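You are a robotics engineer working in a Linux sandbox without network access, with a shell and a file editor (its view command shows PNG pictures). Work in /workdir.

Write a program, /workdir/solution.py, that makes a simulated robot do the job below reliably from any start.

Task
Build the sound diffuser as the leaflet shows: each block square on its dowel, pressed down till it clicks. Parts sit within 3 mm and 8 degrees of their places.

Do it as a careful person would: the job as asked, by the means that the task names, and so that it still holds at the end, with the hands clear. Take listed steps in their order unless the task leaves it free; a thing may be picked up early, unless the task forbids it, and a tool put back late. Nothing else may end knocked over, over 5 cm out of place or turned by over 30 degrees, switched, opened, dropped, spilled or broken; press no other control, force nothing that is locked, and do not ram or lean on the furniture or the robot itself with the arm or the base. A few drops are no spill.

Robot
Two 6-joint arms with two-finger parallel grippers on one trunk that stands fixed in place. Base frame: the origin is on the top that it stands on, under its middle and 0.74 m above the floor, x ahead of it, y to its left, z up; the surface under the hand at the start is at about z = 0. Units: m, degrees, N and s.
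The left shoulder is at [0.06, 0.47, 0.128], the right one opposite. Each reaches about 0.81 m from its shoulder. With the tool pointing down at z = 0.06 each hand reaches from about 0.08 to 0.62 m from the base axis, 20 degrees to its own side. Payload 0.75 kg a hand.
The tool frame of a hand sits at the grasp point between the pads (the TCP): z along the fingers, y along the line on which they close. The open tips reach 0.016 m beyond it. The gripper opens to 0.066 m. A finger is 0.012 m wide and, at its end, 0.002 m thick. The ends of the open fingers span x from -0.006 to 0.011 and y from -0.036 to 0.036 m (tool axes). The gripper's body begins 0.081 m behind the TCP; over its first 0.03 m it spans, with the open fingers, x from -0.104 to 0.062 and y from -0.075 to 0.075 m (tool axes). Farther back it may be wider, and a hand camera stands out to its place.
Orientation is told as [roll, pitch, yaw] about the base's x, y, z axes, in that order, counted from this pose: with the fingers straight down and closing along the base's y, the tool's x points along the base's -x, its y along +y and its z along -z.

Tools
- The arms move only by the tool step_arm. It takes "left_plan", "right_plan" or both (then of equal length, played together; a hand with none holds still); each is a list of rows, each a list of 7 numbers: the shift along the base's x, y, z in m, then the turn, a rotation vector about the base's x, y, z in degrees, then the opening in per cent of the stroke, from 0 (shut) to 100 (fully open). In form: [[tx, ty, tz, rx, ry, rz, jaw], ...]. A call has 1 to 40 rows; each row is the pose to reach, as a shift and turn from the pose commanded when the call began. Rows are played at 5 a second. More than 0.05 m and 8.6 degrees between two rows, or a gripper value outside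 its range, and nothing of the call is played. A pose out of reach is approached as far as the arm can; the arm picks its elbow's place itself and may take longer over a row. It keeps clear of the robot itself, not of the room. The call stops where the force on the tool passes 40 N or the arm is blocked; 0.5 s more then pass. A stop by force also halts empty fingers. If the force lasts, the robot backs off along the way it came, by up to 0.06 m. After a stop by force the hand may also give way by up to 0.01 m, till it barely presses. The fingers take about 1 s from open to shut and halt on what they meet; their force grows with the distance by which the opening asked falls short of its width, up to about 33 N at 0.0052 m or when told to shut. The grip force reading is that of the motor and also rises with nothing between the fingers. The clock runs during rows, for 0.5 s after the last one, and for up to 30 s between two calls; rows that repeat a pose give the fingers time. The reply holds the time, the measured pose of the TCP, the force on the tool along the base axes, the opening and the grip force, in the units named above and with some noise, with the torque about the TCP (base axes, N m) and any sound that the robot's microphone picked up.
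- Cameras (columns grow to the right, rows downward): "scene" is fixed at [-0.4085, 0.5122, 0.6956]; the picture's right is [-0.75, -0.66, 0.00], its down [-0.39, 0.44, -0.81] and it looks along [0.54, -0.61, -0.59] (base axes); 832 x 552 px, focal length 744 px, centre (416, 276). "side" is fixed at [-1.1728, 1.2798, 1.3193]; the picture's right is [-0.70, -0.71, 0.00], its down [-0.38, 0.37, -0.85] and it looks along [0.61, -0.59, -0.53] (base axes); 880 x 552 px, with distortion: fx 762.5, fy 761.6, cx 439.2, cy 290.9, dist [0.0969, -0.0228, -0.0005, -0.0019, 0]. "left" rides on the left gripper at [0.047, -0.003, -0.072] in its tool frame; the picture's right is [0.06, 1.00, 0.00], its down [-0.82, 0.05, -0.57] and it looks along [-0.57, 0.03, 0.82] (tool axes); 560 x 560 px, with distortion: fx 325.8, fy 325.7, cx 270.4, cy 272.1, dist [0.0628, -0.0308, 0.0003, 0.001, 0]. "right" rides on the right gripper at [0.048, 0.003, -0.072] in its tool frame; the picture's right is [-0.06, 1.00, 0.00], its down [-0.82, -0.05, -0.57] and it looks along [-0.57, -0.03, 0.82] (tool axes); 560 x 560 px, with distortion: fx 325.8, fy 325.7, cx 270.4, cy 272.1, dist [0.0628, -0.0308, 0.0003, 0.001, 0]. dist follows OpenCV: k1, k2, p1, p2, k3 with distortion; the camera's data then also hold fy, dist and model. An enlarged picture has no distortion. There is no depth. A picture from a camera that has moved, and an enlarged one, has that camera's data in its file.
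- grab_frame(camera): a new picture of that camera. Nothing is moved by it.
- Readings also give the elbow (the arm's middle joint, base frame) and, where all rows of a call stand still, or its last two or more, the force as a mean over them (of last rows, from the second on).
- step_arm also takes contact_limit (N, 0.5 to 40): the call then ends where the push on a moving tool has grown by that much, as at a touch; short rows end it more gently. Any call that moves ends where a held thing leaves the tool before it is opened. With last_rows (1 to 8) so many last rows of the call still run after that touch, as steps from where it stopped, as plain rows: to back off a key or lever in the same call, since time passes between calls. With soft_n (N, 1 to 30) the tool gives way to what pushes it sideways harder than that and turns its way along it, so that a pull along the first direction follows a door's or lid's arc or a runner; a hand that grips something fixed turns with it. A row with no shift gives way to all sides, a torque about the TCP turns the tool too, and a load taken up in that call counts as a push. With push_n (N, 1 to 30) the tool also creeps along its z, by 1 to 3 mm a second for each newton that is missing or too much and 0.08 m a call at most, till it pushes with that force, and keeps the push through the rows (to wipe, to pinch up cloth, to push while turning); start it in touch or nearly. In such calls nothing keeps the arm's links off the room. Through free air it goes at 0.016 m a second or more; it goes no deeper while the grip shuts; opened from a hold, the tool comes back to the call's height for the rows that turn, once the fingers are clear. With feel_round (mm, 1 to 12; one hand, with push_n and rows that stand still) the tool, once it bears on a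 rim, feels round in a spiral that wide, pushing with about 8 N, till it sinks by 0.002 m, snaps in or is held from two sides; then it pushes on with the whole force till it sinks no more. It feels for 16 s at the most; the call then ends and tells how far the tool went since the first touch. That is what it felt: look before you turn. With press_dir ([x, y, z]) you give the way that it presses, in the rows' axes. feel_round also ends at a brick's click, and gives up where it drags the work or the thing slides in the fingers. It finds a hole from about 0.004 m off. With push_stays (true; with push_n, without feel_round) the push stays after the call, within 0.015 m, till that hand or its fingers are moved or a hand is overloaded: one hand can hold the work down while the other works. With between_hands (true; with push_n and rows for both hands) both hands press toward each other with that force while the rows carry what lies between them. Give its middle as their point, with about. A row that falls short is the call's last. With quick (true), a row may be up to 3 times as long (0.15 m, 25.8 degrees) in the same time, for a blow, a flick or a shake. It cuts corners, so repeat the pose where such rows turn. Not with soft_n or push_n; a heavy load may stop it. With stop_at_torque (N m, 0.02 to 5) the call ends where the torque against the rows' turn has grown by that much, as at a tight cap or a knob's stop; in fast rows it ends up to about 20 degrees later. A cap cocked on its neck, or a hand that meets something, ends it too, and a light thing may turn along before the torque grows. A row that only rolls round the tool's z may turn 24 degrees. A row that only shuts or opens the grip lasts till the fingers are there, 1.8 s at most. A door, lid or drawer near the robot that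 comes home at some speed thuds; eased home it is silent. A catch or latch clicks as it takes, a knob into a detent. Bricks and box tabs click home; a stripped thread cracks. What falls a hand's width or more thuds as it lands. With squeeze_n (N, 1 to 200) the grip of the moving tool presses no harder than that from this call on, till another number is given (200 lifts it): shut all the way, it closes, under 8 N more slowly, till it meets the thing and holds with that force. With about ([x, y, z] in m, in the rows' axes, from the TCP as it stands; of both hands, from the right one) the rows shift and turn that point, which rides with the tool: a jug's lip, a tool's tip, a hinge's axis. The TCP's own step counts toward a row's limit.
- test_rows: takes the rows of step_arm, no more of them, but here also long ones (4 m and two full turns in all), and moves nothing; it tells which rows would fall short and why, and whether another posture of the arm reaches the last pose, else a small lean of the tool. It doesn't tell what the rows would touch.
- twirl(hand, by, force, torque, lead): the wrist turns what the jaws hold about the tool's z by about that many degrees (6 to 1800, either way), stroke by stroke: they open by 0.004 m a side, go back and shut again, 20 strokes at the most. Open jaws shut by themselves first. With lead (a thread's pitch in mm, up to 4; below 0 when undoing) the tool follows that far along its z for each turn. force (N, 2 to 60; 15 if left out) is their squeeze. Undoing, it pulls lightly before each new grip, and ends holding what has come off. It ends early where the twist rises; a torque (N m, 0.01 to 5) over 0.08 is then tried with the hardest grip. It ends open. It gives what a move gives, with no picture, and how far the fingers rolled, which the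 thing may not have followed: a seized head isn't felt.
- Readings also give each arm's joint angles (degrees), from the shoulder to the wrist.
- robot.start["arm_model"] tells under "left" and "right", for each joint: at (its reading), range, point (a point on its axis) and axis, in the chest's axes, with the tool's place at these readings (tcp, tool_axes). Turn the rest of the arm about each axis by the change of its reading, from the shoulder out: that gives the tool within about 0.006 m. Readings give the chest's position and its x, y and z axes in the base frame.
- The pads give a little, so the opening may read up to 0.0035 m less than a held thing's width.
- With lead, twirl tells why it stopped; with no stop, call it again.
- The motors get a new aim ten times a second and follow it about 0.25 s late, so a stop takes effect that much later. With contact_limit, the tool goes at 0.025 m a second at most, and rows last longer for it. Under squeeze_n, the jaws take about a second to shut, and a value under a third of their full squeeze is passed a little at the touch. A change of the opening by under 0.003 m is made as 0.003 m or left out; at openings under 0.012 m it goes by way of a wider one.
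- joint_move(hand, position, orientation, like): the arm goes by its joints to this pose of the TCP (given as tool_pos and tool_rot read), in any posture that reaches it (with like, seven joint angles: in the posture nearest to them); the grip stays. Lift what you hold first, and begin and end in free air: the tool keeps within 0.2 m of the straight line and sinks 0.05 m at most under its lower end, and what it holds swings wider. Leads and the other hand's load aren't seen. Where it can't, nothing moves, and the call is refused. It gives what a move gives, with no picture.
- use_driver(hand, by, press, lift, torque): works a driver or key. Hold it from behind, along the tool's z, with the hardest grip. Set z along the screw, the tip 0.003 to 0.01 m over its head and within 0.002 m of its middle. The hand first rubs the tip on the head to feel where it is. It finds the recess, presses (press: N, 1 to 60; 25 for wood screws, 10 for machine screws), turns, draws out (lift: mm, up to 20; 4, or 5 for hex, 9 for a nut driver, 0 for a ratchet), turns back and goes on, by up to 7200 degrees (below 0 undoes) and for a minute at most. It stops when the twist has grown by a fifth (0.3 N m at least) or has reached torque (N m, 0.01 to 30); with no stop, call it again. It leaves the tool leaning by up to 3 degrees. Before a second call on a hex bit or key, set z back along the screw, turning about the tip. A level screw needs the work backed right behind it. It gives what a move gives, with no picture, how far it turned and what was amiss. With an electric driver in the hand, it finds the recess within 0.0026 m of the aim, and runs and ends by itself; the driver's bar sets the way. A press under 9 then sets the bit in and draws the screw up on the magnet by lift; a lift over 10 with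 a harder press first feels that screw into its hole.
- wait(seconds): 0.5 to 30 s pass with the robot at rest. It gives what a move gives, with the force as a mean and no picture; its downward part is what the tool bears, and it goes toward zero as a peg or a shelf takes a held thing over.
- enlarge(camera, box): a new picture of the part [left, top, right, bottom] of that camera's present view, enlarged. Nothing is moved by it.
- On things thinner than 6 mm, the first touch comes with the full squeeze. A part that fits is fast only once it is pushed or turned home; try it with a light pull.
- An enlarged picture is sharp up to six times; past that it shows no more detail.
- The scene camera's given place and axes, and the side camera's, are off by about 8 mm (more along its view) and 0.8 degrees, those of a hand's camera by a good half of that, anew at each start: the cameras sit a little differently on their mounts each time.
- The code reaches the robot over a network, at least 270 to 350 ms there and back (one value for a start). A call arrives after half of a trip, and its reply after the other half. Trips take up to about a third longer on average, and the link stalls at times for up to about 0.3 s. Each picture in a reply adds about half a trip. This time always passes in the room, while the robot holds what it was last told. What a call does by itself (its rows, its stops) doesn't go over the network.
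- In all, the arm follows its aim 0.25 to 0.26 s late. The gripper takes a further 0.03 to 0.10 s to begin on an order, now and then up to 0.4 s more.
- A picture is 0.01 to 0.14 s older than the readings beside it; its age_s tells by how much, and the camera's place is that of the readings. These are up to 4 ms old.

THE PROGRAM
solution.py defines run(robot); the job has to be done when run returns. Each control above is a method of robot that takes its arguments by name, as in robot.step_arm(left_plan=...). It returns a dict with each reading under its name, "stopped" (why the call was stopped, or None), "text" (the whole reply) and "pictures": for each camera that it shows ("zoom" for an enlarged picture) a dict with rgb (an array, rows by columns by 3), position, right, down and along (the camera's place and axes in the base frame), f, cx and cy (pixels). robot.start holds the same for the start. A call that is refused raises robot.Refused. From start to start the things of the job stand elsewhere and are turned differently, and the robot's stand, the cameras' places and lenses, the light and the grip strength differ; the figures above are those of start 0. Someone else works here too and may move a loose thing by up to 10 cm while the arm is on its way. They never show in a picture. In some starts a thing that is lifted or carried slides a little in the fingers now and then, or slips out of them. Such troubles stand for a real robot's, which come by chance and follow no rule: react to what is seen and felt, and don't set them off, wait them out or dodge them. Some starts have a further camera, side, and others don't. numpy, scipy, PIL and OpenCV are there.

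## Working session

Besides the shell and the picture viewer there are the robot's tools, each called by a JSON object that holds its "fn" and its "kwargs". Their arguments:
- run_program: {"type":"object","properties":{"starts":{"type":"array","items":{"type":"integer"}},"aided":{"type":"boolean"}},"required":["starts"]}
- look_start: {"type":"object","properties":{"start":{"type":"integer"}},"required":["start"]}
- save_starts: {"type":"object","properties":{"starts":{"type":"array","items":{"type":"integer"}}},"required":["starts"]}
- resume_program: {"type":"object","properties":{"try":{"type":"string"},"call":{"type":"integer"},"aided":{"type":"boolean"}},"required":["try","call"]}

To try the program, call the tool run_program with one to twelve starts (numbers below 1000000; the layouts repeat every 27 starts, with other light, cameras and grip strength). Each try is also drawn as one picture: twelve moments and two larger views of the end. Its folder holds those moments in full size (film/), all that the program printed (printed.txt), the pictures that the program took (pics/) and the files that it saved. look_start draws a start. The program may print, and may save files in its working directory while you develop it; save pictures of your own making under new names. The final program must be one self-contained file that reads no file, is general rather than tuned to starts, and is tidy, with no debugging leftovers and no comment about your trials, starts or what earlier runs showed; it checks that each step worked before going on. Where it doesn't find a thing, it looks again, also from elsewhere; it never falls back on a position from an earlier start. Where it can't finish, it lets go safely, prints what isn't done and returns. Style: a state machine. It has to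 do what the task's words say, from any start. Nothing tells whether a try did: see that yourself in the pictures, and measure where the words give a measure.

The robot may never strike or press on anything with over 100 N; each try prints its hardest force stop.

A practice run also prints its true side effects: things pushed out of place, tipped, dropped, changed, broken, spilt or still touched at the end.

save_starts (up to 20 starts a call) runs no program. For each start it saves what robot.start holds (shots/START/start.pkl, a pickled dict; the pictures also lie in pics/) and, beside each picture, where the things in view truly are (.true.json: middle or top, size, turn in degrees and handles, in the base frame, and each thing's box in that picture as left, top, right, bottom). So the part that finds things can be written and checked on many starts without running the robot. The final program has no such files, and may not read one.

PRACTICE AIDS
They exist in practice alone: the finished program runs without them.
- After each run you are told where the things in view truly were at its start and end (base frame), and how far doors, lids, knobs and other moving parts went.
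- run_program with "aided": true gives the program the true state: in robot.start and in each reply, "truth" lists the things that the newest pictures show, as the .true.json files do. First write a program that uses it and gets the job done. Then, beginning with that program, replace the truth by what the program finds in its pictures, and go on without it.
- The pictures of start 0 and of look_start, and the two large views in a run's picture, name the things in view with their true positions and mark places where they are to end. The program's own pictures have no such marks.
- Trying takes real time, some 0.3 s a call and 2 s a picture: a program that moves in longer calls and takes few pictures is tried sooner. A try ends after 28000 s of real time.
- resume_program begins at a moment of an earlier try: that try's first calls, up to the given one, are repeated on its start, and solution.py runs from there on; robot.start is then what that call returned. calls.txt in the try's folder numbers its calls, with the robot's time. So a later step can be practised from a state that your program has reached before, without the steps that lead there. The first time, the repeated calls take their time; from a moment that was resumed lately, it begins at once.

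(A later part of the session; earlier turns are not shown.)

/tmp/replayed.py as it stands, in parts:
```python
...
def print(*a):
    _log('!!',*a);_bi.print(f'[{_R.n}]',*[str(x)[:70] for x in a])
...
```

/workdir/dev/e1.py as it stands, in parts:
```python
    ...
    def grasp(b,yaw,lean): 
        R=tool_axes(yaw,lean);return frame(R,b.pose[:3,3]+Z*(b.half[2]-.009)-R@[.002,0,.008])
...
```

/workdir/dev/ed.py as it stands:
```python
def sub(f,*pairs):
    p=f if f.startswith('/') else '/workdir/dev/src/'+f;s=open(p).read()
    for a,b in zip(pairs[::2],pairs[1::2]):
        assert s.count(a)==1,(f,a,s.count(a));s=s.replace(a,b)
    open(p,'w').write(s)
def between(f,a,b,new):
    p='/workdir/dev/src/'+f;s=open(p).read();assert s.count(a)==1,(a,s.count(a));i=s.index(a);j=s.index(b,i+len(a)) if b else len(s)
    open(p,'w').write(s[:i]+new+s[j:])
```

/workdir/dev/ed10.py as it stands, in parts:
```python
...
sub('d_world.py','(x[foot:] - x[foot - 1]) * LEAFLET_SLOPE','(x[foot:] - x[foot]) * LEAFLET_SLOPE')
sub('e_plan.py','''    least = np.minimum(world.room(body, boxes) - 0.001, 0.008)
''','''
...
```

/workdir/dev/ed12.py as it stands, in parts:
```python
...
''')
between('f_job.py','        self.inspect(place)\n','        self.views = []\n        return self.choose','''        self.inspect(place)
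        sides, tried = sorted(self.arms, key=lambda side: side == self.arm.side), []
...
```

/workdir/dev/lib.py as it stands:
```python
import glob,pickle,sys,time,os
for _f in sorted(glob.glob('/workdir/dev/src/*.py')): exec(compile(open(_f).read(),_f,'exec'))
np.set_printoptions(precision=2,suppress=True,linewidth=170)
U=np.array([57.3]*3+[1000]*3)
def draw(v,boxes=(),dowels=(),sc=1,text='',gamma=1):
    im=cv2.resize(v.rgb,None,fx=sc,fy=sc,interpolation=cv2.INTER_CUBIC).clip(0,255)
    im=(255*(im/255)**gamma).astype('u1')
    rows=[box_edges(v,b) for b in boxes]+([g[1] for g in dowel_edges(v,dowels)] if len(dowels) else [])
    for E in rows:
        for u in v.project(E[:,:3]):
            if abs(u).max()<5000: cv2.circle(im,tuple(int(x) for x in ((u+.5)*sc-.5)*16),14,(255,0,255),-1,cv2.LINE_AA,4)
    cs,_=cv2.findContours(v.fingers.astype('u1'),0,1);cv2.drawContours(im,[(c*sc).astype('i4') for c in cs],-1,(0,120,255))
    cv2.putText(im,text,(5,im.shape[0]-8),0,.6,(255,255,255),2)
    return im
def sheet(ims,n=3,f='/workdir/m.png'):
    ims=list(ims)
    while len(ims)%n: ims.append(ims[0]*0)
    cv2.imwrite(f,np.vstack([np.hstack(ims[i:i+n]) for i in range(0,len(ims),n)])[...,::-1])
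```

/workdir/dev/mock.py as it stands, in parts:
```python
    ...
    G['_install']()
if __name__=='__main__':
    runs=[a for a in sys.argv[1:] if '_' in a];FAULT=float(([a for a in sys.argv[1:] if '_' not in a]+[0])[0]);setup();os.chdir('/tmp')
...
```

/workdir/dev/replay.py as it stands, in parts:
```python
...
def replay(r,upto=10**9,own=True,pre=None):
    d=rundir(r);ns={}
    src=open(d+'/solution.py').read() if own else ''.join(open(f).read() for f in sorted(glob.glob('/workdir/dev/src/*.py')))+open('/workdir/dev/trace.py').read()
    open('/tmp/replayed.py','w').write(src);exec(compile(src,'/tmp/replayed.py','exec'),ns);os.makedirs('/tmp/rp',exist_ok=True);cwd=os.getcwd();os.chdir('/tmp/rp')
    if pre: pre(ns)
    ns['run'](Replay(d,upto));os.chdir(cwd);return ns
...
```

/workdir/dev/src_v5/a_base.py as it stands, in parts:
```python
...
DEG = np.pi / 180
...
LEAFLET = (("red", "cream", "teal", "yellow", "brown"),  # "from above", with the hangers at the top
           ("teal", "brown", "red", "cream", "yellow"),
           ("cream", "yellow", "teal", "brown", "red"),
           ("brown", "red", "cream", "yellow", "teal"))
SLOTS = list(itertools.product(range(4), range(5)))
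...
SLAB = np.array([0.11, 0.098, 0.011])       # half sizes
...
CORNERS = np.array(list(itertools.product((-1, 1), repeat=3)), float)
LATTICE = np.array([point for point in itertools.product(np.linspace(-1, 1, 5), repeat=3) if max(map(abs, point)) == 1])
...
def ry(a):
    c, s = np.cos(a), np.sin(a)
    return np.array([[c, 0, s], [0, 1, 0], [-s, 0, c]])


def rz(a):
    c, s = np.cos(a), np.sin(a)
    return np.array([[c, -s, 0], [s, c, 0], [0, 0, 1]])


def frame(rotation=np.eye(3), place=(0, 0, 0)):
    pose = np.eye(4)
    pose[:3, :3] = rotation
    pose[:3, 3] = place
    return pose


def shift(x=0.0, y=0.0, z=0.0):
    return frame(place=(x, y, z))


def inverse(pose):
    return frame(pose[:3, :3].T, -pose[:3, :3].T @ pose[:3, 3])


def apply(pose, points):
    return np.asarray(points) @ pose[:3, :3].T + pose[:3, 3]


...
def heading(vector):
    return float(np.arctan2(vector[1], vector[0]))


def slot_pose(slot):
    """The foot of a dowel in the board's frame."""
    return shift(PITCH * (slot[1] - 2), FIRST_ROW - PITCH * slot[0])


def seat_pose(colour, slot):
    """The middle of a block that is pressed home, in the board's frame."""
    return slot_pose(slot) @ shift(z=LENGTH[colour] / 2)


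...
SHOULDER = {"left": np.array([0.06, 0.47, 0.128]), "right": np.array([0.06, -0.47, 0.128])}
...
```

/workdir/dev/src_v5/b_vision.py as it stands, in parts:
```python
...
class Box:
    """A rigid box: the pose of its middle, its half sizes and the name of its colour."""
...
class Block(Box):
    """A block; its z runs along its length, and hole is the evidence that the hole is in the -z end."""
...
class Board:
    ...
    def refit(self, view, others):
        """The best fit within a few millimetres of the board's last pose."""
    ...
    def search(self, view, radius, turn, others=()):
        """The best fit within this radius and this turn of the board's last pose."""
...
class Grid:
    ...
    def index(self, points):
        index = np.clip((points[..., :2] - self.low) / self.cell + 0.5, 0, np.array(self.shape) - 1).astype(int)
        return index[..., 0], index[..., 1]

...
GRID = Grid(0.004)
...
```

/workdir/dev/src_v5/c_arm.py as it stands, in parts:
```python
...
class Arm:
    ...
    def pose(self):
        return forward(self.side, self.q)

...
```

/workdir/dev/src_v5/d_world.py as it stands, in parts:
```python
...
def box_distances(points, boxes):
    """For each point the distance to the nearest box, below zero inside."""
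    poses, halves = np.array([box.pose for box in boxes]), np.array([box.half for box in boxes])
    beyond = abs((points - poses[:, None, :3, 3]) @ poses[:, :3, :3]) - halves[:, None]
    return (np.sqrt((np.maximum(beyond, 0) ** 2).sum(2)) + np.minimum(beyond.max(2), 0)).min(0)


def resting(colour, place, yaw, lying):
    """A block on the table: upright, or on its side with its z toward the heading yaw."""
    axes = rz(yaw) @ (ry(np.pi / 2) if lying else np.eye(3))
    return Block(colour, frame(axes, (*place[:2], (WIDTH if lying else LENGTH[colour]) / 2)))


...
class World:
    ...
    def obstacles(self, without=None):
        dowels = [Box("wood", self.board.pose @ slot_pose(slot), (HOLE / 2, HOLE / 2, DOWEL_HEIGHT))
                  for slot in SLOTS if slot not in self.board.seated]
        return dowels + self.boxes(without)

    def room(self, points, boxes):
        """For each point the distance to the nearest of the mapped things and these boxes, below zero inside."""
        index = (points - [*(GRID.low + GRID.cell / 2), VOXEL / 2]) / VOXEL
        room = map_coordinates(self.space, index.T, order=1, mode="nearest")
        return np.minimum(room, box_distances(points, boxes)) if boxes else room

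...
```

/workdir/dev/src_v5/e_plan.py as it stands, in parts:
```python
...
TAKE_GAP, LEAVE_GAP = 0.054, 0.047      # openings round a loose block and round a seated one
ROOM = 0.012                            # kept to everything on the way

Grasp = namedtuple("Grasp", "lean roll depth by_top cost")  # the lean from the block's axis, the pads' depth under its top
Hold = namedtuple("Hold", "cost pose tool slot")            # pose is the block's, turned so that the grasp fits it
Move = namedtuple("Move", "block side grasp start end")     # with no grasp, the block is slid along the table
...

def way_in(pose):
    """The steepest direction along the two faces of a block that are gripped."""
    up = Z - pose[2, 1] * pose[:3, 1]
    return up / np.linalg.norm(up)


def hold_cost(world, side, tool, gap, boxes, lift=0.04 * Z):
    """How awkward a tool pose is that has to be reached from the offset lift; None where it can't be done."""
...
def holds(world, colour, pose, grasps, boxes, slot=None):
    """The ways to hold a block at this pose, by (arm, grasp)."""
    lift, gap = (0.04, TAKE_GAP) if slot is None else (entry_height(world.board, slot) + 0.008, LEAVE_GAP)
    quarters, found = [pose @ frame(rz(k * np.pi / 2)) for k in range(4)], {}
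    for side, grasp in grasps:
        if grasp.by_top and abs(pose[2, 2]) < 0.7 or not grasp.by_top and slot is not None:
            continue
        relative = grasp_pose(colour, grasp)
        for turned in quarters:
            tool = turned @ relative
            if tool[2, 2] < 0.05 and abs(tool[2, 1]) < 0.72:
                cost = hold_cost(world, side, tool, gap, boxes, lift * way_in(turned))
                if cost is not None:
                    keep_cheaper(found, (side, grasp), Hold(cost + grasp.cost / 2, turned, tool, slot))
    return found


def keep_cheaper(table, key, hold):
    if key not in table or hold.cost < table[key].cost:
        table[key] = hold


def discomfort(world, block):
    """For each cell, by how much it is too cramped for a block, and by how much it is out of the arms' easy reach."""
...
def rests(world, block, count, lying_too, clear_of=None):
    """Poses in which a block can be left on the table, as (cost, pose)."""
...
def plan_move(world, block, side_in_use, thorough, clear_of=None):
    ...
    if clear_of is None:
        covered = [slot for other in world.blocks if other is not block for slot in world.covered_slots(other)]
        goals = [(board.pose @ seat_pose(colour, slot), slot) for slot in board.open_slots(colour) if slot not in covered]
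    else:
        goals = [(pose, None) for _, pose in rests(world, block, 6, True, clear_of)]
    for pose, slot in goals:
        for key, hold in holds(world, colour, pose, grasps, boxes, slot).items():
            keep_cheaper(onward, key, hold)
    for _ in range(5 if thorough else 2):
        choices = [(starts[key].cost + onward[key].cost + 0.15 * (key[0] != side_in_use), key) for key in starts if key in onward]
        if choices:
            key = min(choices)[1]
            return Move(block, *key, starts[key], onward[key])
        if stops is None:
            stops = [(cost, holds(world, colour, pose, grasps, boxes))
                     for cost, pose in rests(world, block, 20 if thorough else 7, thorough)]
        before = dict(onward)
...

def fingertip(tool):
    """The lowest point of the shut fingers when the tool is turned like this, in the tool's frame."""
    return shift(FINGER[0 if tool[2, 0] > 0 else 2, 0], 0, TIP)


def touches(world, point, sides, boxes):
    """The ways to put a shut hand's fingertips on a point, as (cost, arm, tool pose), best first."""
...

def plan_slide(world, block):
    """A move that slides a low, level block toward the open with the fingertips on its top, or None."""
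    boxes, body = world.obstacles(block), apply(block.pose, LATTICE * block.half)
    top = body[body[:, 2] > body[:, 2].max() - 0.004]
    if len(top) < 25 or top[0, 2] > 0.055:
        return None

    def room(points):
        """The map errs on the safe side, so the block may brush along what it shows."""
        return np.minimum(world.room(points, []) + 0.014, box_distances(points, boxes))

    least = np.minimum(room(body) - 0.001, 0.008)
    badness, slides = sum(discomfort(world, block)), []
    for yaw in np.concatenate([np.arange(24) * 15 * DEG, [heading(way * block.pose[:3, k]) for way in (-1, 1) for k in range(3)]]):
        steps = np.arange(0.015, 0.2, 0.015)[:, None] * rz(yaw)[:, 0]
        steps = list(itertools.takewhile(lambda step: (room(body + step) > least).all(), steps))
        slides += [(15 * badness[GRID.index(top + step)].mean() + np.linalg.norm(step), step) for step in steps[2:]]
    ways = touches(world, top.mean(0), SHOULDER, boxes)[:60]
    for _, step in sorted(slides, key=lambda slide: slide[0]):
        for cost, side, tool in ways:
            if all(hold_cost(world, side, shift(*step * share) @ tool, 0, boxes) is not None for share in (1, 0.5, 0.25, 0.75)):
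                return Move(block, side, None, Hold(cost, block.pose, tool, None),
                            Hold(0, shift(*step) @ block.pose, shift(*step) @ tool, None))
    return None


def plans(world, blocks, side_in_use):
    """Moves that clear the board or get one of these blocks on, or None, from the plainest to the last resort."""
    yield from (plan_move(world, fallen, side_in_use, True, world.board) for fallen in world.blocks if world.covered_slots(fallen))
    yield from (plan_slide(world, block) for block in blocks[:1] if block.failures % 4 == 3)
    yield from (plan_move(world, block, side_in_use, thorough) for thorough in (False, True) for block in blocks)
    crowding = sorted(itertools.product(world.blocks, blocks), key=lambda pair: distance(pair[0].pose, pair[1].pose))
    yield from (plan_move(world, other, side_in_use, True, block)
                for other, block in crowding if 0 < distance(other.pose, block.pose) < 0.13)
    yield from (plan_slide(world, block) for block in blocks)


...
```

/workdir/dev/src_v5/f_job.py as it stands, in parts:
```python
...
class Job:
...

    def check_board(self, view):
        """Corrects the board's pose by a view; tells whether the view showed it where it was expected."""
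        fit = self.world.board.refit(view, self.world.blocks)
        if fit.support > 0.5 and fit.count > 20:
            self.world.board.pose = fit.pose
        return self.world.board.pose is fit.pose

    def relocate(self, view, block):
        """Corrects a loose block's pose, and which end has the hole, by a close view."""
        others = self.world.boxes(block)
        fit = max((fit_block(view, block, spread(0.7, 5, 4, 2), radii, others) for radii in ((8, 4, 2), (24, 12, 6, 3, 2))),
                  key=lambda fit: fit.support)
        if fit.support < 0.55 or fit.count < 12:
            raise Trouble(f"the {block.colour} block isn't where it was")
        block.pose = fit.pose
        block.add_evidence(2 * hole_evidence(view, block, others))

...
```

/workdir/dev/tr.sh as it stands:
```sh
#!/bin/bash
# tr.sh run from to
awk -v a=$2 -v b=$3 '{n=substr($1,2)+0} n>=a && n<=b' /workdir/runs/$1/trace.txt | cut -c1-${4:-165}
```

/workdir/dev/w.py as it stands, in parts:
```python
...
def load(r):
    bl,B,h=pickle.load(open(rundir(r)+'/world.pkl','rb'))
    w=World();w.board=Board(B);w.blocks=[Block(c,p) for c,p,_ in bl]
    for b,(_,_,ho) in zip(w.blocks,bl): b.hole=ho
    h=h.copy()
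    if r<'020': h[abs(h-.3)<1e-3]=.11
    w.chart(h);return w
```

```bash
cd /workdir/dev; cat t12.py; cat t29.py; cat trace.py; cat replay.py
```

```text
from lib import *
from replay import records
r=sys.argv[1];ns=[int(x) for x in sys.argv[2].split(',')];ims=[]
for n,name,kw,rep in records(r):
    if n in ns:
        if rep['pictures']: ims.append(cv2.putText(np.ascontiguousarray(list(rep['pictures'].values())[0]['rgb']),str(n),(5,550),0,.7,(255,255,255),2))
        else: print(n,name,rep['text'][:700])
    if n>=max(ns): break
if ims: sheet(ims,min(3,len(ims)))
from lib import *
from replay import records
# t29 run from count : the first pictures after a call
ims=[]
for a in sys.argv[1:]:
    r,n0,c=a.split(':');k=0
    for n,name,kw,rep in records(r):
        if n>=int(n0) and name=='grab_frame':
            ims.append(cv2.putText(np.ascontiguousarray(list(rep['pictures'].values())[0]['rgb']),f'{r[9:]}:{n}',(5,550),0,.7,(255,255,255),2));k+=1
            if k>=int(c): break
sheet(ims,3 if len(ims)<=6 else 4)


# ---- dev tracing (not part of the final file)
import pickle as _pk, time as _tm, builtins as _bi, traceback as _tb, os as _os
_U=np.array([57.3]*3+[1000]*3)
class _Rec:
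    def __init__(s,robot):
        s._r=robot;s.start=robot.start;s.Refused=robot.Refused;s.f=open('rec.pkl','wb');s.n=0;s.t=0;s._put('start',{},robot.start)
    def _put(s,name,kw,r):
        if isinstance(r,dict): r={**r,'pictures':{k:{**p,'rgb':cv2.imencode('.png',p['rgb'])[1]} for k,p in r['pictures'].items()}}
        _pk.dump((name,kw,r),s.f);s.f.flush()
    def __getattr__(s,name):
        def call(**kw):
            s.n+=1
            try: r=getattr(s._r,name)(**kw)
            except s.Refused as e: s._put(name,kw,str(e));raise
            s._put(name,kw,r);s.t=r.get('time_s',s.t)
            h=[l for l in r['text'].split('\n') if l.startswith('heard')]
            if h or r['stopped']: _log('   <',name,h,r['stopped'])
            return r
        return call
_R=None;_LF=None;_JOB=None;_STOP=globals().get('_STOP')
def _log(*a):
    with np.printoptions(precision=1,suppress=True,linewidth=200):
        _bi.print(f'[{_R.n} {_R.t:.0f}]',*[round(x,2) if isinstance(x,float) else x for x in a],file=_LF,flush=True)
def print(*a):
    _log('!!',*a);_bi.print(f'[{_R.n}]',*[str(x)[:70] for x in a])
def _wrap(cls,name,after=None,before=None):
    f=getattr(cls,name)
    def g(self,*a,**k):
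        b=before(self,*a,**k) if before else None
        r=f(self,*a,**k)
        if after: after(self,r,b,*a,**k)
        return r
    g.__name__=name;setattr(cls,name,g)
def _bl(b): return f'{b.colour} {np.round(b.pose[:3,3]*1e3).astype(int)} z{np.round(b.pose[:3,2],2)} yaw{heading(b.pose[:3,2] if abs(b.pose[2,2])<.7 else b.pose[:3,0])/DEG:.0f} h{b.hole:.1f}'
def _chosen(j,r,b):
    m=j.move
    if r in(j.approach,j.peek): _log('MOVE',_bl(m.block),m.side,f"lean{m.grasp.lean/DEG:.0f} r{m.grasp.roll/DEG:.0f} d{m.grasp.depth*1e3:.0f}" if m.grasp else "SLIDE",round(m.start.cost,2),round(m.end.cost,2),m.end.slot,m.end.pose[:3,3]*1e3,f'cpu{_tm.process_time():.0f}')
def _studied(j,r,b):
    for s,a in j.arms.items(): _log(s,a.offsets/DEG,difference(a.mount,a.given_mount)*_U)
    _log('board',j.world.board.pose[:3,3]*1e3,heading(j.world.board.pose[:3,0])/DEG,'blocks',len(j.world.blocks))
    for x in j.world.blocks: _log('  ',_bl(x))
    _pk.dump(([(x.colour,x.pose,x.hole) for x in j.world.blocks],j.world.board.pose,j.world.heights),open('world.pkl','wb'))
    if _STOP=='study': raise SystemExit
def _searched(j,r,b): _log('SEARCHED missing',j.world.missing(),'new',[_bl(x) for x in j.world.blocks if x not in b],'gone',[_bl(x) for x in b if x not in j.world.blocks])
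_FITS=[]
def _fitted(f,r,b,view,guess,parts,*a,**k): _FITS.append((f,))
def _last(n):
    fs=_FITS[n:];best=max(fs,key=lambda e:e[0].support)[0] if fs else None;del _FITS[:]
    return f'fits{len(fs)} sup{best.support:.2f} n{best.count}' if fs else ''
def _install():
    _wrap(Fit,'__init__',_fitted)
    _wrap(Job,'choose',_chosen);_wrap(Job,'survey',_studied);_wrap(Job,'search',_searched,lambda j:list(j.world.blocks));_wrap(Job,'tamp',lambda j,r,b:_log('TAMPED',j.arm.clicked))
    _wrap(Board,'search',lambda B,f,b,v,*a:_log(' search',v.side,f'{f.support:.2f}/{f.count}',f.pose[:3,3]*1e3,heading(f.pose[:3,0])/DEG))
    _c=calibrate
    def cal(*a):
        m=_c(*a)
        if len(m)%8==0: _log('misfit',m)
        return m
    globals()['calibrate']=cal
    _wrap(Job,'check_hold',lambda j,r,b,*a:_log(' hold',_last(b[0]),difference(j.held,b[1])*_U),lambda j,*a:(len(_FITS),j.held))
    _wrap(Job,'check_board',lambda j,r,b,*a:_log(' board',_last(b[0]),difference(j.world.board.pose,b[1])*_U),lambda j,*a:(len(_FITS),j.world.board.pose))
    _wrap(Job,'relocate',lambda j,r,b,v,k:_log(' seen',_last(max(len(_FITS)-2,0)),difference(k.pose,b)*_U,round(k.hole,1)),lambda j,v,k:k.pose)
    _wrap(Job,'foot_offset',lambda j,r,b:_log('   foot',r*1e3))
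    _wrap(Arm,'settle',lambda a,r,b,*x,**k:_log('   settle',_R.n-b,r*1e3),lambda a,*x,**k:_R.n)
    _wrap(Arm,'push',lambda a,r,b,p,q,f,*x:_log('   push',f,a.reply[a.side+'_wrist_force'],(a.pose@q-p@q)[:3,3]*1e3))
def run(robot):
    global _R,_LF,_JOB
    _R=robot if type(robot).__name__=='Replay' else _Rec(robot);_LF=open('trace.txt','w');_install();_JOB=Job(_R)
    try: _JOB.run()
    except SystemExit: pass
    except Exception: _log(_tb.format_exc());_bi.print(_tb.format_exc()[-120:])
    _bi.print('seated',len(_JOB.world.board.seated),'cpu',round(_tm.process_time()))
"""replay(run, upto, own=True): runs the program on recorded replies; returns its namespace."""
import pickle,cv2,os,glob,numpy as np
class Replay:
    class Refused(Exception): pass
    def __init__(s,d,upto,hook=None):
        s.f=open(d+'/rec.pkl','rb');s.n=0;s.t=0;s.upto=upto;s.start=s._get()[2];s.dev=0
    def _get(s):
        name,kw,r=pickle.load(s.f)
        if isinstance(r,dict): r['pictures']={k:{**p,'rgb':cv2.imdecode(p['rgb'],1)} for k,p in r['pictures'].items()}
        return name,kw,r
    def __getattr__(s,name):
        def call(**kw):
            s.n+=1
            if s.n>s.upto: raise SystemExit
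            try: n,k,r=s._get()
            except EOFError: raise SystemExit
            if n!=name: print('diverged at',s.n,n,name);raise SystemExit
            if isinstance(r,str): raise s.Refused(r)
            s.t=r.get('time_s',s.t);s.last=r;return r
        return call
def rundir(r): return sorted(glob.glob(f'/workdir/runs/{r}*'),key=len)[0]
def replay(r,upto=10**9,own=True,pre=None):
    d=rundir(r);ns={}
    src=open(d+'/solution.py').read() if own else ''.join(open(f).read() for f in sorted(glob.glob('/workdir/dev/src/*.py')))+open('/workdir/dev/trace.py').read()
    open('/tmp/replayed.py','w').write(src);exec(compile(src,'/tmp/replayed.py','exec'),ns);os.makedirs('/tmp/rp',exist_ok=True);cwd=os.getcwd();os.chdir('/tmp/rp')
    if pre: pre(ns)
    ns['run'](Replay(d,upto));os.chdir(cwd);return ns
def records(r):
    R=Replay(rundir(r),0);n=0
    yield 0,'start',{},R.start
    while True:
        try: e=R._get()
        except EOFError: return
        n+=1;yield (n,*e)
```

```bash
cd /workdir/dev; python3 t29.py 026_start59:931:2 026_start95:650:2 026_start94:1182:2
```

```text
(no output)
```

View /workdir/m.png

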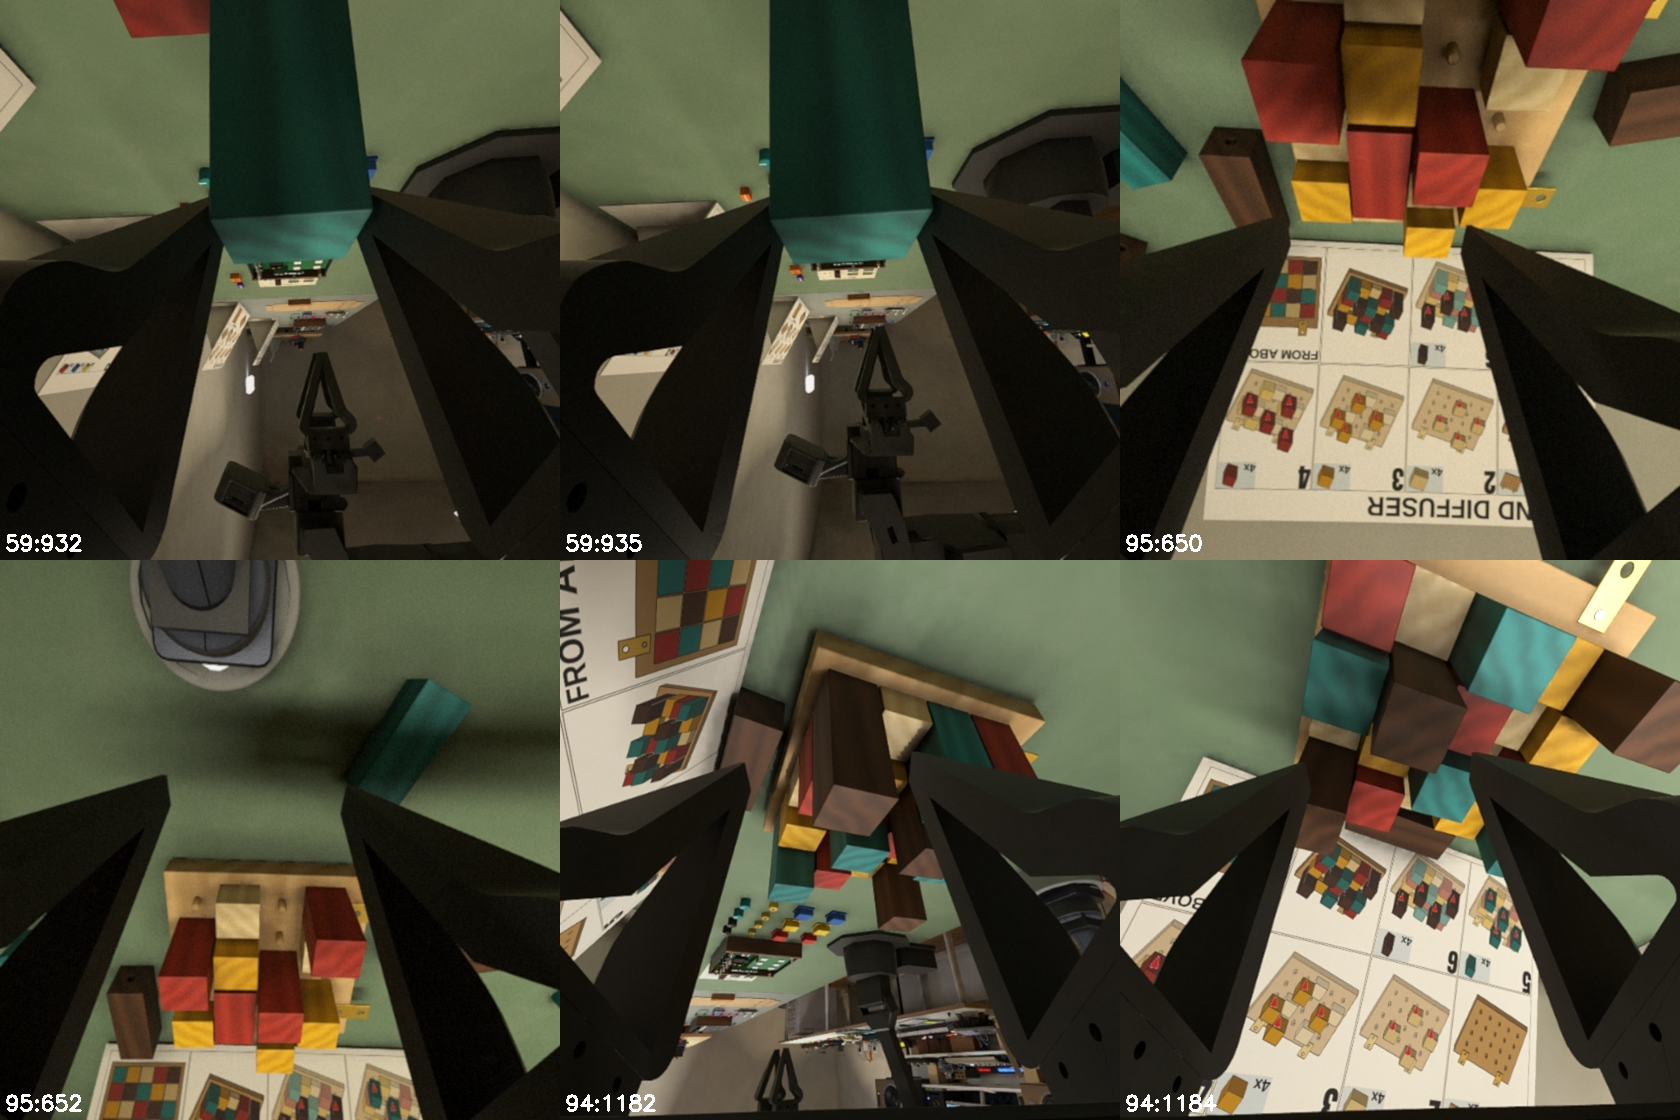

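```bash
cd /workdir/dev; cat > t50.py <<'E'
import glob,re,collections,numpy as np
D=collections.defaultdict(list)
for f in sorted(glob.glob('/workdir/runs/02[3-6]_start*/trace.txt')):
    cur=None
    for l in open(f):
        m=re.search(r'MOVE (\w+) .* (left|right) lean(-?\d+) r\S+ d(\d+) \S+ \S+ (\(\d, \d\)|None)',l)
        if m:
            cur=[f[14:26],l[:12],m[1],int(m[3]),m[5],[]] if m[5]!='None' else None
            if cur: D[cur[3]].append(cur)
        if 'search' in l: cur=None
        m=re.search(r'board fits\d+ sup(\S+) n(\d+)',l)
        if m and cur: cur[5].append(int(m[2]))
for k in sorted(D):
    n=[min(c[5]) for c in D[k] if c[5]]
    print(k,len(n),np.percentile(n,[0,1,5,25,50]))
    for c in D[k]:
        if c[5] and min(c[5])<45 and 'start59' not in c[0]: print('    ',c)
E
python3 t50.py
```

```text
10 38 [ 49.    50.85  61.65  87.   112.  ]
18 681 [ 23.  32.  45.  78. 107.]
     ['023_start0/t', '[101 217] MO', 'cream', 18, '(1, 3)', [88, 74, 41]]
     ['023_start0/t', '[122 252] MO', 'cream', 18, '(2, 0)', [75, 56, 29]]
     ['023_start0/t', '[159 319] MO', 'cream', 18, '(0, 1)', [65, 57, 34]]
     ['023_start1/t', '[69 179] MOV', 'cream', 18, '(0, 1)', [68, 53, 35]]
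     ['023_start1/t', '[92 224] MOV', 'cream', 18, '(1, 3)', [71, 58, 27]]
     ['023_start1/t', '[134 303] MO', 'cream', 18, '(2, 0)', [96, 81, 39]]
     ['023_start16/', '[68 178] MOV', 'cream', 18, '(2, 0)', [62, 63, 58, 43]]
     ['023_start18/', '[106 262] MO', 'cream', 18, '(3, 2)', [76, 53, 23]]
     ['023_start18/', '[151 344] MO', 'cream', 18, '(0, 1)', [82, 63, 39]]
     ['023_start19/', '[92 214] MOV', 'cream', 18, '(1, 3)', [61, 49, 30]]
     ['023_start19/', '[115 250] MO', 'cream', 18, '(2, 0)', [46, 34, 28]]
     ['023_start19/', '[183 392] MO', 'yellow', 18, '(3, 3)', [40, 43, 47, 50]]
     ['023_start2/t', '[139 286] MO', 'cream', 18, '(0, 1)', [68, 43, 43, 37]]
     ['023_start3/t', '[111 248] MO', 'cream', 18, '(1, 3)', [72, 71, 33]]
     ['023_start3/t', '[134 290] MO', 'cream', 18, '(2, 0)', [76, 56, 32]]
     ['023_start4/t', '[94 218] MOV', 'cream', 18, '(1, 3)', [86, 66, 38]]
     ['023_start4/t', '[117 256] MO', 'cream', 18, '(0, 1)', [48, 38, 37]]
     ['023_start4/t', '[154 323] MO', 'cream', 18, '(2, 0)', [70, 68, 43, 35]]
     ['023_start4/t', '[243 501] MO', 'yellow', 18, '(3, 3)', [49, 67, 44, 50]]
     ['023_start5/t', '[103 244] MO', 'cream', 18, '(1, 3)', [74, 61, 39]]
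     ['023_start9/t', '[89 202] MOV', 'cream', 18, '(1, 3)', [60, 53, 32]]
     ['023_start9/t', '[154 315] MO', 'cream', 18, '(0, 1)', [68, 57, 32]]
     ['024_start33/', '[66 154] MOV', 'cream', 18, '(3, 2)', [44, 48]]
     ['024_start39/', '[126 285] MO', 'cream', 18, '(3, 2)', [52, 50, 41, 60]]
     ['025_start28/', '[70 180] MOV', 'cream', 18, '(0, 1)', [39, 31]]
     ['025_start28/', '[194 455] MO', 'cream', 18, '(3, 2)', [56, 43, 46, 43, 42]]
     ['025_start31/', '[92 210] MOV', 'cream', 18, '(1, 3)', [65, 52, 44]]
     ['025_start31/', '[966 1683] M', 'cream', 18, '(3, 2)', [43]]
     ['026_start54/', '[170 368] MO', 'cream', 18, '(0, 1)', [50, 34]]
     ['026_start54/', '[246 534] MO', 'yellow', 18, '(3, 3)', [40, 46, 54]]
     ['026_start55/', '[114 285] MO', 'cream', 18, '(2, 0)', [69, 42]]
     ['026_start62/', '[109 253] MO', 'cream', 18, '(1, 3)', [49, 33]]
26 54 [31.   32.06 35.3  52.75 83.  ]
     ['023_start11/', '[133 304] MO', 'cream', 26, '(2, 0)', [85, 63, 36]]
     ['023_start18/', '[175 385] MO', 'cream', 26, '(2, 0)', [67, 58, 33]]
     ['023_start18/', '[903 1920] M', 'brown', 26, '(3, 0)', [39, 51, 58, 70, 74, 78, 89]]
     ['023_start19/', '[1003 2105] ', 'brown', 26, '(3, 0)', [43, 48, 57, 70, 75, 76, 81]]
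     ['024_start33/', '[148 317] MO', 'cream', 26, '(1, 3)', [31]]
     ['024_start37/', '[66 154] MOV', 'cream', 26, '(3, 2)', [42, 44]]
     ['024_start40/', '[111 228] MO', 'cream', 26, '(0, 1)', [49, 42]]
     ['024_start40/', '[132 263] MO', 'cream', 26, '(3, 2)', [37, 39]]
     ['025_start31/', '[509 892] MO', 'cream', 26, '(3, 2)', [60, 56, 54, 52, 44, 50, 56, 46, 50, 49, 45, 50, 44, 44, 49, 43, 49]]
     ['026_start54/', '[989 2103] M', 'teal', 26, '(1, 0)', [34, 42, 49, 90, 94]]
33 30 [43.   43.29 45.8  65.   79.5 ]
     ['025_start67/', '[929 2084] M', 'teal', 33, '(3, 4)', [43, 46, 70, 79]]
     ['026_start94/', '[947 2116] M', 'teal', 33, '(3, 4)', [44, 45, 83, 87]]
40 23 [10.  10.  10.1 11.  12. ]
```

```bash
cd /workdir/dev; cat t42.py; cat w.py; ./tr.sh 026_start94 1165 1200 200; ./tr.sh 026_start95 630 668 200
```

```text
# t42 run call: dumps the state at the first find_blocks after that call
import sys,os,pickle
from replay import *
r=sys.argv[1];ats=[int(a) for a in sys.argv[2:]]
def pre(ns):
    f=ns['World'].find_blocks
    def fb(w,views):
        j=ns['_JOB']
        if ns['_R'].n>=ats[0]:
            d=dict(board=w.board.pose,seated={s:b.colour for s,b in w.board.seated.items()},blocks=[(b.colour,b.pose,b.hole) for b in w.blocks],heights=w.heights,
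                  views=[dict(jpg=cv2.imencode('.png',v.rgb)[1],**{k:getattr(v,k) for k in('focal','centre','dist','side','reading','gap','table','tool','pose')}) for v in views],
                  mounts={s:a.mount for s,a in j.arms.items()},n=ns['_R'].n)
            pickle.dump(d,open(f'/workdir/falls/{r}_{ns["_R"].n:04d}_{len(views)}.pkl','wb'));ats.pop(0)
            if not ats: raise SystemExit
        return f(w,views)
    ns['World'].find_blocks=fb
replay(r,pre=pre)
from lib import *
from replay import rundir
def load(r):
    bl,B,h=pickle.load(open(rundir(r)+'/world.pkl','rb'))
    w=World();w.board=Board(B);w.blocks=[Block(c,p) for c,p,_ in bl]
    for b,(_,_,ho) in zip(w.blocks,bl): b.hole=ho
    h=h.copy()
    if r<'020': h[abs(h-.3)<1e-3]=.11
    w.chart(h);return w
[1167 2583]  seen fits2 sup1.00 n51 [-0.1  0.2 -0.1  0.1  0.8 -0.2] 4.9
[1169 2587]    settle 0 0.79
[1172 2591]  hold fits2 sup0.92 n77 [-0.  -0.1 -0.1 -0.8  0.5 -0.5]
[1173 2596] DROP 19 brown (2, 3) [-21.2 -55.5 176.6]
[1174 2598]    < step_arm ['heard: thud'] None
[1175 2599] !! line_up: dev drop
[1180 2606]  search right 0.81/244 [385.8 -67.8  28. ] 97.58
[1180 2606]  board fits7 sup0.80 n243 [-0.   0.   0.  -0.1  0.  -0. ]
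[1188 2623] SEARCHED missing [] new ['brown [514 -44  19] z[ 0.03 -1.   -0.  ] yaw-88 h0.6'] gone []
[1188 2623] !! choose: no way to take a brown block
[1190 2629]  search right 0.84/256 [384.1 -68.8  28.1] 97.63
[1190 2629]  board fits7 sup0.84 n256 [-0. -0. -0.  0. -0. -0.]
[1198 2645] SEARCHED missing [] new [] gone []
[1198 2645] !! choose: no way to take a brown block
[1200 2649]  search right 0.80/237 [384.2 -69.   27.8] 97.63
[1200 2649]  board fits7 sup0.80 n237 [ 0. -0. -0.  0.  0. -0.]
[630 1355]    settle 1 1.14
[633 1358]  hold fits2 sup0.98 n80 [-0.2  0.2 -0.2 -1.2  0.2 -0.3]
[634 1363] DROP 11 red (2, 4) [ 75.7 -28.8  97.2]
[636 1366] !! line_up: dev drop
[641 1372]  search left 0.79/238 [316.7  47.   28.1] 0.69
[641 1372]  board fits7 sup0.79 n239 [-0.  0. -0. -0. -0. -0.]
[664 1417] SEARCHED missing [] new ['red [334  18  63] z[-1.   -0.01  0.07] yaw-179 h0.0'] gone []
[664 1417] !! choose: no way to take a red block
[666 1425]  search left 0.90/262 [316.1  45.7  28.6] 0.63
[666 1425]  board fits7 sup0.91 n264 [-0.  -0.  -0.   0.  -0.  -0.1]
```

```bash
cd /workdir/dev; cat > t51.py <<'E'
from w import *
w=load('026_start94');w.mapped=True;w.blocks=[]
for s in SLOTS:
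    c=LEAFLET[s[0]][s[1]]
    if s!=(2,3): w.board.seated[s]=Box(c,seat_pose(c,s),Block(c,np.eye(4)).half)
b=resting('brown',(.514,-.044),-88*DEG,True);w.blocks=[b]
if __name__=='__main__':
    i=GRID.index(np.array([[x,-.044,0] for x in np.arange(.5,.62,.008)]));print(np.round(w.heights[i]*1e3))
    print('board',w.board.pose[:3,3],apply(w.board.pose,CORNERS*SLAB)[::2,:2])
    boxes=w.obstacles(b);body=apply(b.pose,LATTICE*b.half);print('room',w.room(body,[]).min(),box_distances(body,boxes).min())
    for dy in (-.045,-.03,0,.03,.045):
      for dx in (-.012,0,.012):
        t=touches(w,b.pose[:3,3]+[dx,dy,.019],SHOULDER,boxes);print(dx,dy,len(t),[round(x[0],2) for x in t[:3]])
    print(plan_slide(w,b))
E
python3 t51.py
```

```text
[  0.   0.   0.   0.   7.  21.  35.  48.  62.  76.  90. 104. 118. 132. 145.]
board [ 0.38 -0.07  0.03] [[ 0.5  -0.16]
 [ 0.3  -0.19]
 [ 0.47  0.05]
 [ 0.27  0.03]]
room -0.006032918 0.009271073701873286
-0.012 -0.045 0 []
0 -0.045 0 []
0.012 -0.045 0 []
-0.012 -0.03 0 []
0 -0.03 0 []
0.012 -0.03 0 []
-0.012 0 0 []
0 0 0 []
0.012 0 0 []
-0.012 0.03 0 []
0 0.03 1 [np.float64(0.97)]
0.012 0.03 0 []
-0.012 0.045 1 [np.float64(1.36)]
0 0.045 2 [np.float64(0.48), np.float64(0.96)]
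0.012 0.045 0 []
None
```

```bash
cd /workdir/dev; cat ed.py; cat > ed13.py <<'E'
from ed import *
sub('e_plan.py','''ROOM = 0.012                            # kept to everything on the way
''','''ROOM = 0.012                            # kept to everything on the way
EYE = frame(ry(-35 * DEG), (0.047, 0, -0.072))      # roughly where the camera is on the tool, looking along its z
''')
sub('e_plan.py','''def way_in(pose):''','''def blindness(board, tool):
    """From 0 to 1, how little of the board the hand's camera has in its picture."""
    tops = [board.pose @ slot_pose(slot) @ [0, 0, 2 * board.seated[slot].half[2] if slot in board.seated else 0, 1] for slot in SLOTS]
    seen = apply(inverse(tool @ EYE), np.array(tops)[:, :3])
    return max(0, 1 - (abs(seen[:, :2]).max(1) < 0.85 * seen[:, 2]).sum() / 3)


def way_in(pose):''')
sub('e_plan.py','''                if cost is not None:
                    keep_cheaper(found, (side, grasp), Hold(cost + grasp.cost / 2, turned, tool, slot))
''','''                if cost is not None:
                    cost += grasp.cost / 2 + (0 if slot is None else 2 * blindness(world.board, shift(z=lift) @ tool))
                    keep_cheaper(found, (side, grasp), Hold(cost, turned, tool, slot))
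''')
between('e_plan.py','''    for _ in range(5 if thorough else 2):''','''def fingertip(tool):''','''    def cheapest():
        return min((key for key in starts if key in onward), default=None,
                   key=lambda key: starts[key].cost + onward[key].cost + 0.15 * (key[0] != side_in_use))

    for count in range(1, 5 if thorough else 2):
        if cheapest() and onward[cheapest()].cost < 2.5 * count ** 1.5:
            break
        if stops is None:
            stops = [(cost, holds(world, colour, pose, grasps, boxes))
                     for cost, pose in rests(world, block, 20 if thorough else 7, thorough)]
        before = dict(onward)
        for cost, ways in stops:
            rest = min([ways[key].cost + before[key].cost for key in ways if key in before], default=None)
            for key, hold in ways.items() if rest is not None else ():
                keep_cheaper(onward, key, hold._replace(cost=1 + cost + rest + hold.cost))
    key = cheapest()
    return key and Move(block, *key, starts[key], onward[key])


''')
E
sed -n 1,20p ed.py >/dev/null; grep -h MOVE ../runs/023_start*/trace.txt | awk '{for(i=1;i<=NF;i++) if($i ~ /^d[0-9]+$/){print ($(i+3)=="None"?"stop":"slot"), $(i+2)}}' | python3 -c "
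import sys,numpy as np,collections
D=collections.defaultdict(list)
for l in sys.stdin:
    k,v=l.split();D[k].append(float(v))
for k in D: print(k,len(D[k]),np.percentile(D[k],[0,25,50,75,90,95,99,100]))"
```

```text
def sub(f,*pairs):
    p=f if f.startswith('/') else '/workdir/dev/src/'+f;s=open(p).read()
    for a,b in zip(pairs[::2],pairs[1::2]):
        assert s.count(a)==1,(f,a,s.count(a));s=s.replace(a,b)
    open(p,'w').write(s)
def between(f,a,b,new):
    p='/workdir/dev/src/'+f;s=open(p).read();assert s.count(a)==1,(a,s.count(a));i=s.index(a);j=s.index(b,i+len(a)) if b else len(s)
    open(p,'w').write(s[:i]+new+s[j:])
slot 252 [0.01   0.1    0.17   0.26   0.29   0.3345 0.8107 1.04  ]
stop 402 [0.12   2.6525 2.83   3.7    5.529  5.71   6.068  6.54  ]
```

```bash
cd /workdir/dev; sed -i 's/cost=1 + cost + rest/cost=2 + cost + rest/; s/< 2.5 \* count \*\* 1.5:/< 3 * count - 0.8:/; s/else 2 \* blindness/else 3 * blindness/' ed13.py; cat >> ed13.py <<'E'
between('e_plan.py','''def plan_slide(world, block):''','''def plans(world''','''def plan_slide(world, block):
    """A move that slides a low, level block toward the open with the fingertips on its top, or None."""
    upright = np.argmax(abs(block.pose[2, :3]))
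    if abs(block.pose[2, upright]) < np.cos(6 * DEG) or block.half[upright] > 0.027:
        return None
    body, top = apply(block.pose, LATTICE * block.half), block.pose[:3, 3] + Z * block.half[upright]
    boxes, solids = world.obstacles(block), world.boxes(block)

    def room(step):
        """The map errs on the safe side, so the block may brush along what it shows."""
        return np.array([world.room(body + step, []).min() + 0.014, box_distances(body + step, solids).min()])

    def slides(point, yaw):
        steps = np.arange(0.015, 0.2, 0.015)[:, None] * rz(yaw)[:, 0]
        steps = list(itertools.takewhile(lambda step: (room(step) > least).all(), steps))
        return [(15 * badness[GRID.index(body + step)].mean() + np.linalg.norm(step), point, step) for step in steps[2:]]

    least, badness = np.minimum(room(0) - 0.002, 0.008), sum(discomfort(world, block))
    edges = [heading(way * block.pose[:3, k]) for k in range(3) for way in (-1, 1) if k != upright]
    ends = [way * block.pose[:3, 2] * (block.half[2] - 0.011) for way in (-1, 1) if upright != 2]
    options = [slide for yaw in [*edges, *np.arange(24) * 15 * DEG] for slide in slides(0, yaw)]
    options += [slide for k, end in enumerate(ends) for slide in slides(k + 1, heading(end))]    # drawn by an end
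    ways = [touches(world, top + offset, SHOULDER, boxes)[:60] for offset in (0 * X, *ends)]
    for _, point, step in sorted(options, key=lambda option: option[0]):
        for cost, side, tool in ways[point]:
            if all(hold_cost(world, side, shift(*step * share) @ tool, 0, boxes) is not None for share in (1, 0.5, 0.25, 0.75)):
                return Move(block, side, None, Hold(cost, block.pose, tool, None),
                            Hold(0, shift(*step) @ block.pose, shift(*step) @ tool, None))
    return None


''')
between('f_job.py','''    def check_board(self, view):''','''    def relocate(''','''    def check_board(self, view):
        """Corrects the board's pose by a view that shows enough of it; tells whether it was about where expected."""
        fit = self.world.board.refit(view, self.world.blocks)
        if fit.support > 0.5 and fit.count > 20:
            self.world.board.pose = fit.pose
        return fit.support > 0.5 and fit.count > 6

''')
E
python3 ed13.py; cat > t52.py <<'E'
from t51 import *
def show(m): print(m and (m.side,m.grasp,m.start.tool[:3,3],m.end.pose[:3,3]-m.start.pose[:3,3],round(m.start.cost,2),round(m.end.cost,2),m.end.slot),f'{time.process_time():.0f}s')
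show(plan_slide(w,b))
w=load('026_start95');w.mapped=True;w.blocks=[x for x in w.blocks if x.colour in('teal','brown')];w.board.pose=frame(rz(.7*DEG),(.3125,.047,.027))
for s in SLOTS:
    c=LEAFLET[s[0]][s[1]]
    if c in('cream','yellow','red') and s!=(2,4): w.board.seated[s]=Box(c,seat_pose(c,s),Block(c,np.eye(4)).half)
b=Block('red',frame(rz(-179*DEG)@ry(86*DEG),(.334,.018,.063)));w.blocks.append(b)
m=plan_slide(w,b);show(m)
show(next(filter(None,plans(w,[b],'left')),None))
w=load('026_start59');w.mapped=True;w.blocks=[x for x in w.blocks if x.colour in('brown',)]
for s in SLOTS:
    c=LEAFLET[s[0]][s[1]]
    if c!='brown' and s!=(1,0): w.board.seated[s]=Box(c,seat_pose(c,s),Block(c,np.eye(4)).half)
b=resting('teal',(.533,-.232),0,False);w.blocks.append(b)
m=next(filter(None,plans(w,[b],'right')),None);show(m)
b.pose=m.end.pose
m=next(filter(None,plans(w,[b],'right')),None);show(m)
E
python3 t52.py
```

```text
('left', None, array([0.52, 0.  , 0.06]), array([-0.01,  0.19,  0.  ]), np.float64(0.85), 0, None) 1s
('left', None, array([0.34, 0.01, 0.1 ]), array([0.09, 0.  , 0.  ]), np.float64(0.14), 0, None) 3s
('left', None, array([0.34, 0.01, 0.1 ]), array([0.09, 0.  , 0.  ]), np.float64(0.14), 0, None) 5s
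('right', Grasp(lean=0.6981317007977318, roll=0, depth=np.float64(0.0068651585209721575), by_top=True, cost=0.975), array([ 0.53, -0.23,  0.09]), array([-0.2 ,  0.37,  0.03]), np.float64(0.59), np.float64(3.19), (1, 0)) 7s
('left', Grasp(lean=0.3141592653589793, roll=0, depth=np.float64(0.028796586996694965), by_top=True, cost=0.0), array([0.33, 0.14, 0.1 ]), array([ 0.09,  0.11, -0.03]), np.float64(0.07), np.float64(0.0), None) 12s
```

```bash
cd /workdir/dev; sed -i 's/else 3 \* blindness/else 5 * blindness/' src/e_plan.py; python3 t52.py | tail -2 | head -1; cat > t53.py <<'E'
# t53 run call: pickles the job's state as it is when that call has returned and the next is about to be made
import sys,pickle
from replay import *
r,at=sys.argv[1],int(sys.argv[2])
ns=replay(r,upto=at);j=ns['_JOB'];w=j.world
d=dict(board=w.board.pose,seated={s:b.colour for s,b in w.board.seated.items()},blocks=[(b.colour,b.pose,b.hole) for b in w.blocks],heights=w.heights,tone=w.tone,side=j.arm.side,
       arms={s:dict(offsets=a.offsets,mount=a.mount,given_mount=a.given_mount,command=a.command,jaw=a.jaw) for s,a in j.arms.items()},t=ns['_R'].t)
pickle.dump(d,open(f'/workdir/falls/state_{r}.pkl','wb'));print(r,d['t'],len(d['seated']),len(d['blocks']))
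E
(timeout 570 python3 t53.py 026_start95 664 2>&1 | tail -1) & (timeout 570 python3 t53.py 026_start94 1188 2>&1 | tail -1); wait; sed -n 660,668p ../runs/026_start95/calls.txt | cut -c1-150
```

```text
('right', Grasp(lean=0.6981317007977318, roll=0, depth=np.float64(0.0068651585209721575), by_top=True, cost=0.975), array([ 0.53, -0.23,  0.09]), array([-0.2 ,  0.37,  0.03]), np.float64(0.59), np.float64(4.52), (1, 0)) 7s
026_start95 1417.2 11 9
026_start94 2623.3 19 1
660 1411.4 s grab_frame
661 1414.3 s step_arm
662 1414.6 s grab_frame
663 1417.2 s step_arm
664 1417.6 s grab_frame
665 1425.4 s step_arm
666 1425.7 s grab_frame
667 1429.5 s step_arm
668 1429.8 s grab_frame
```

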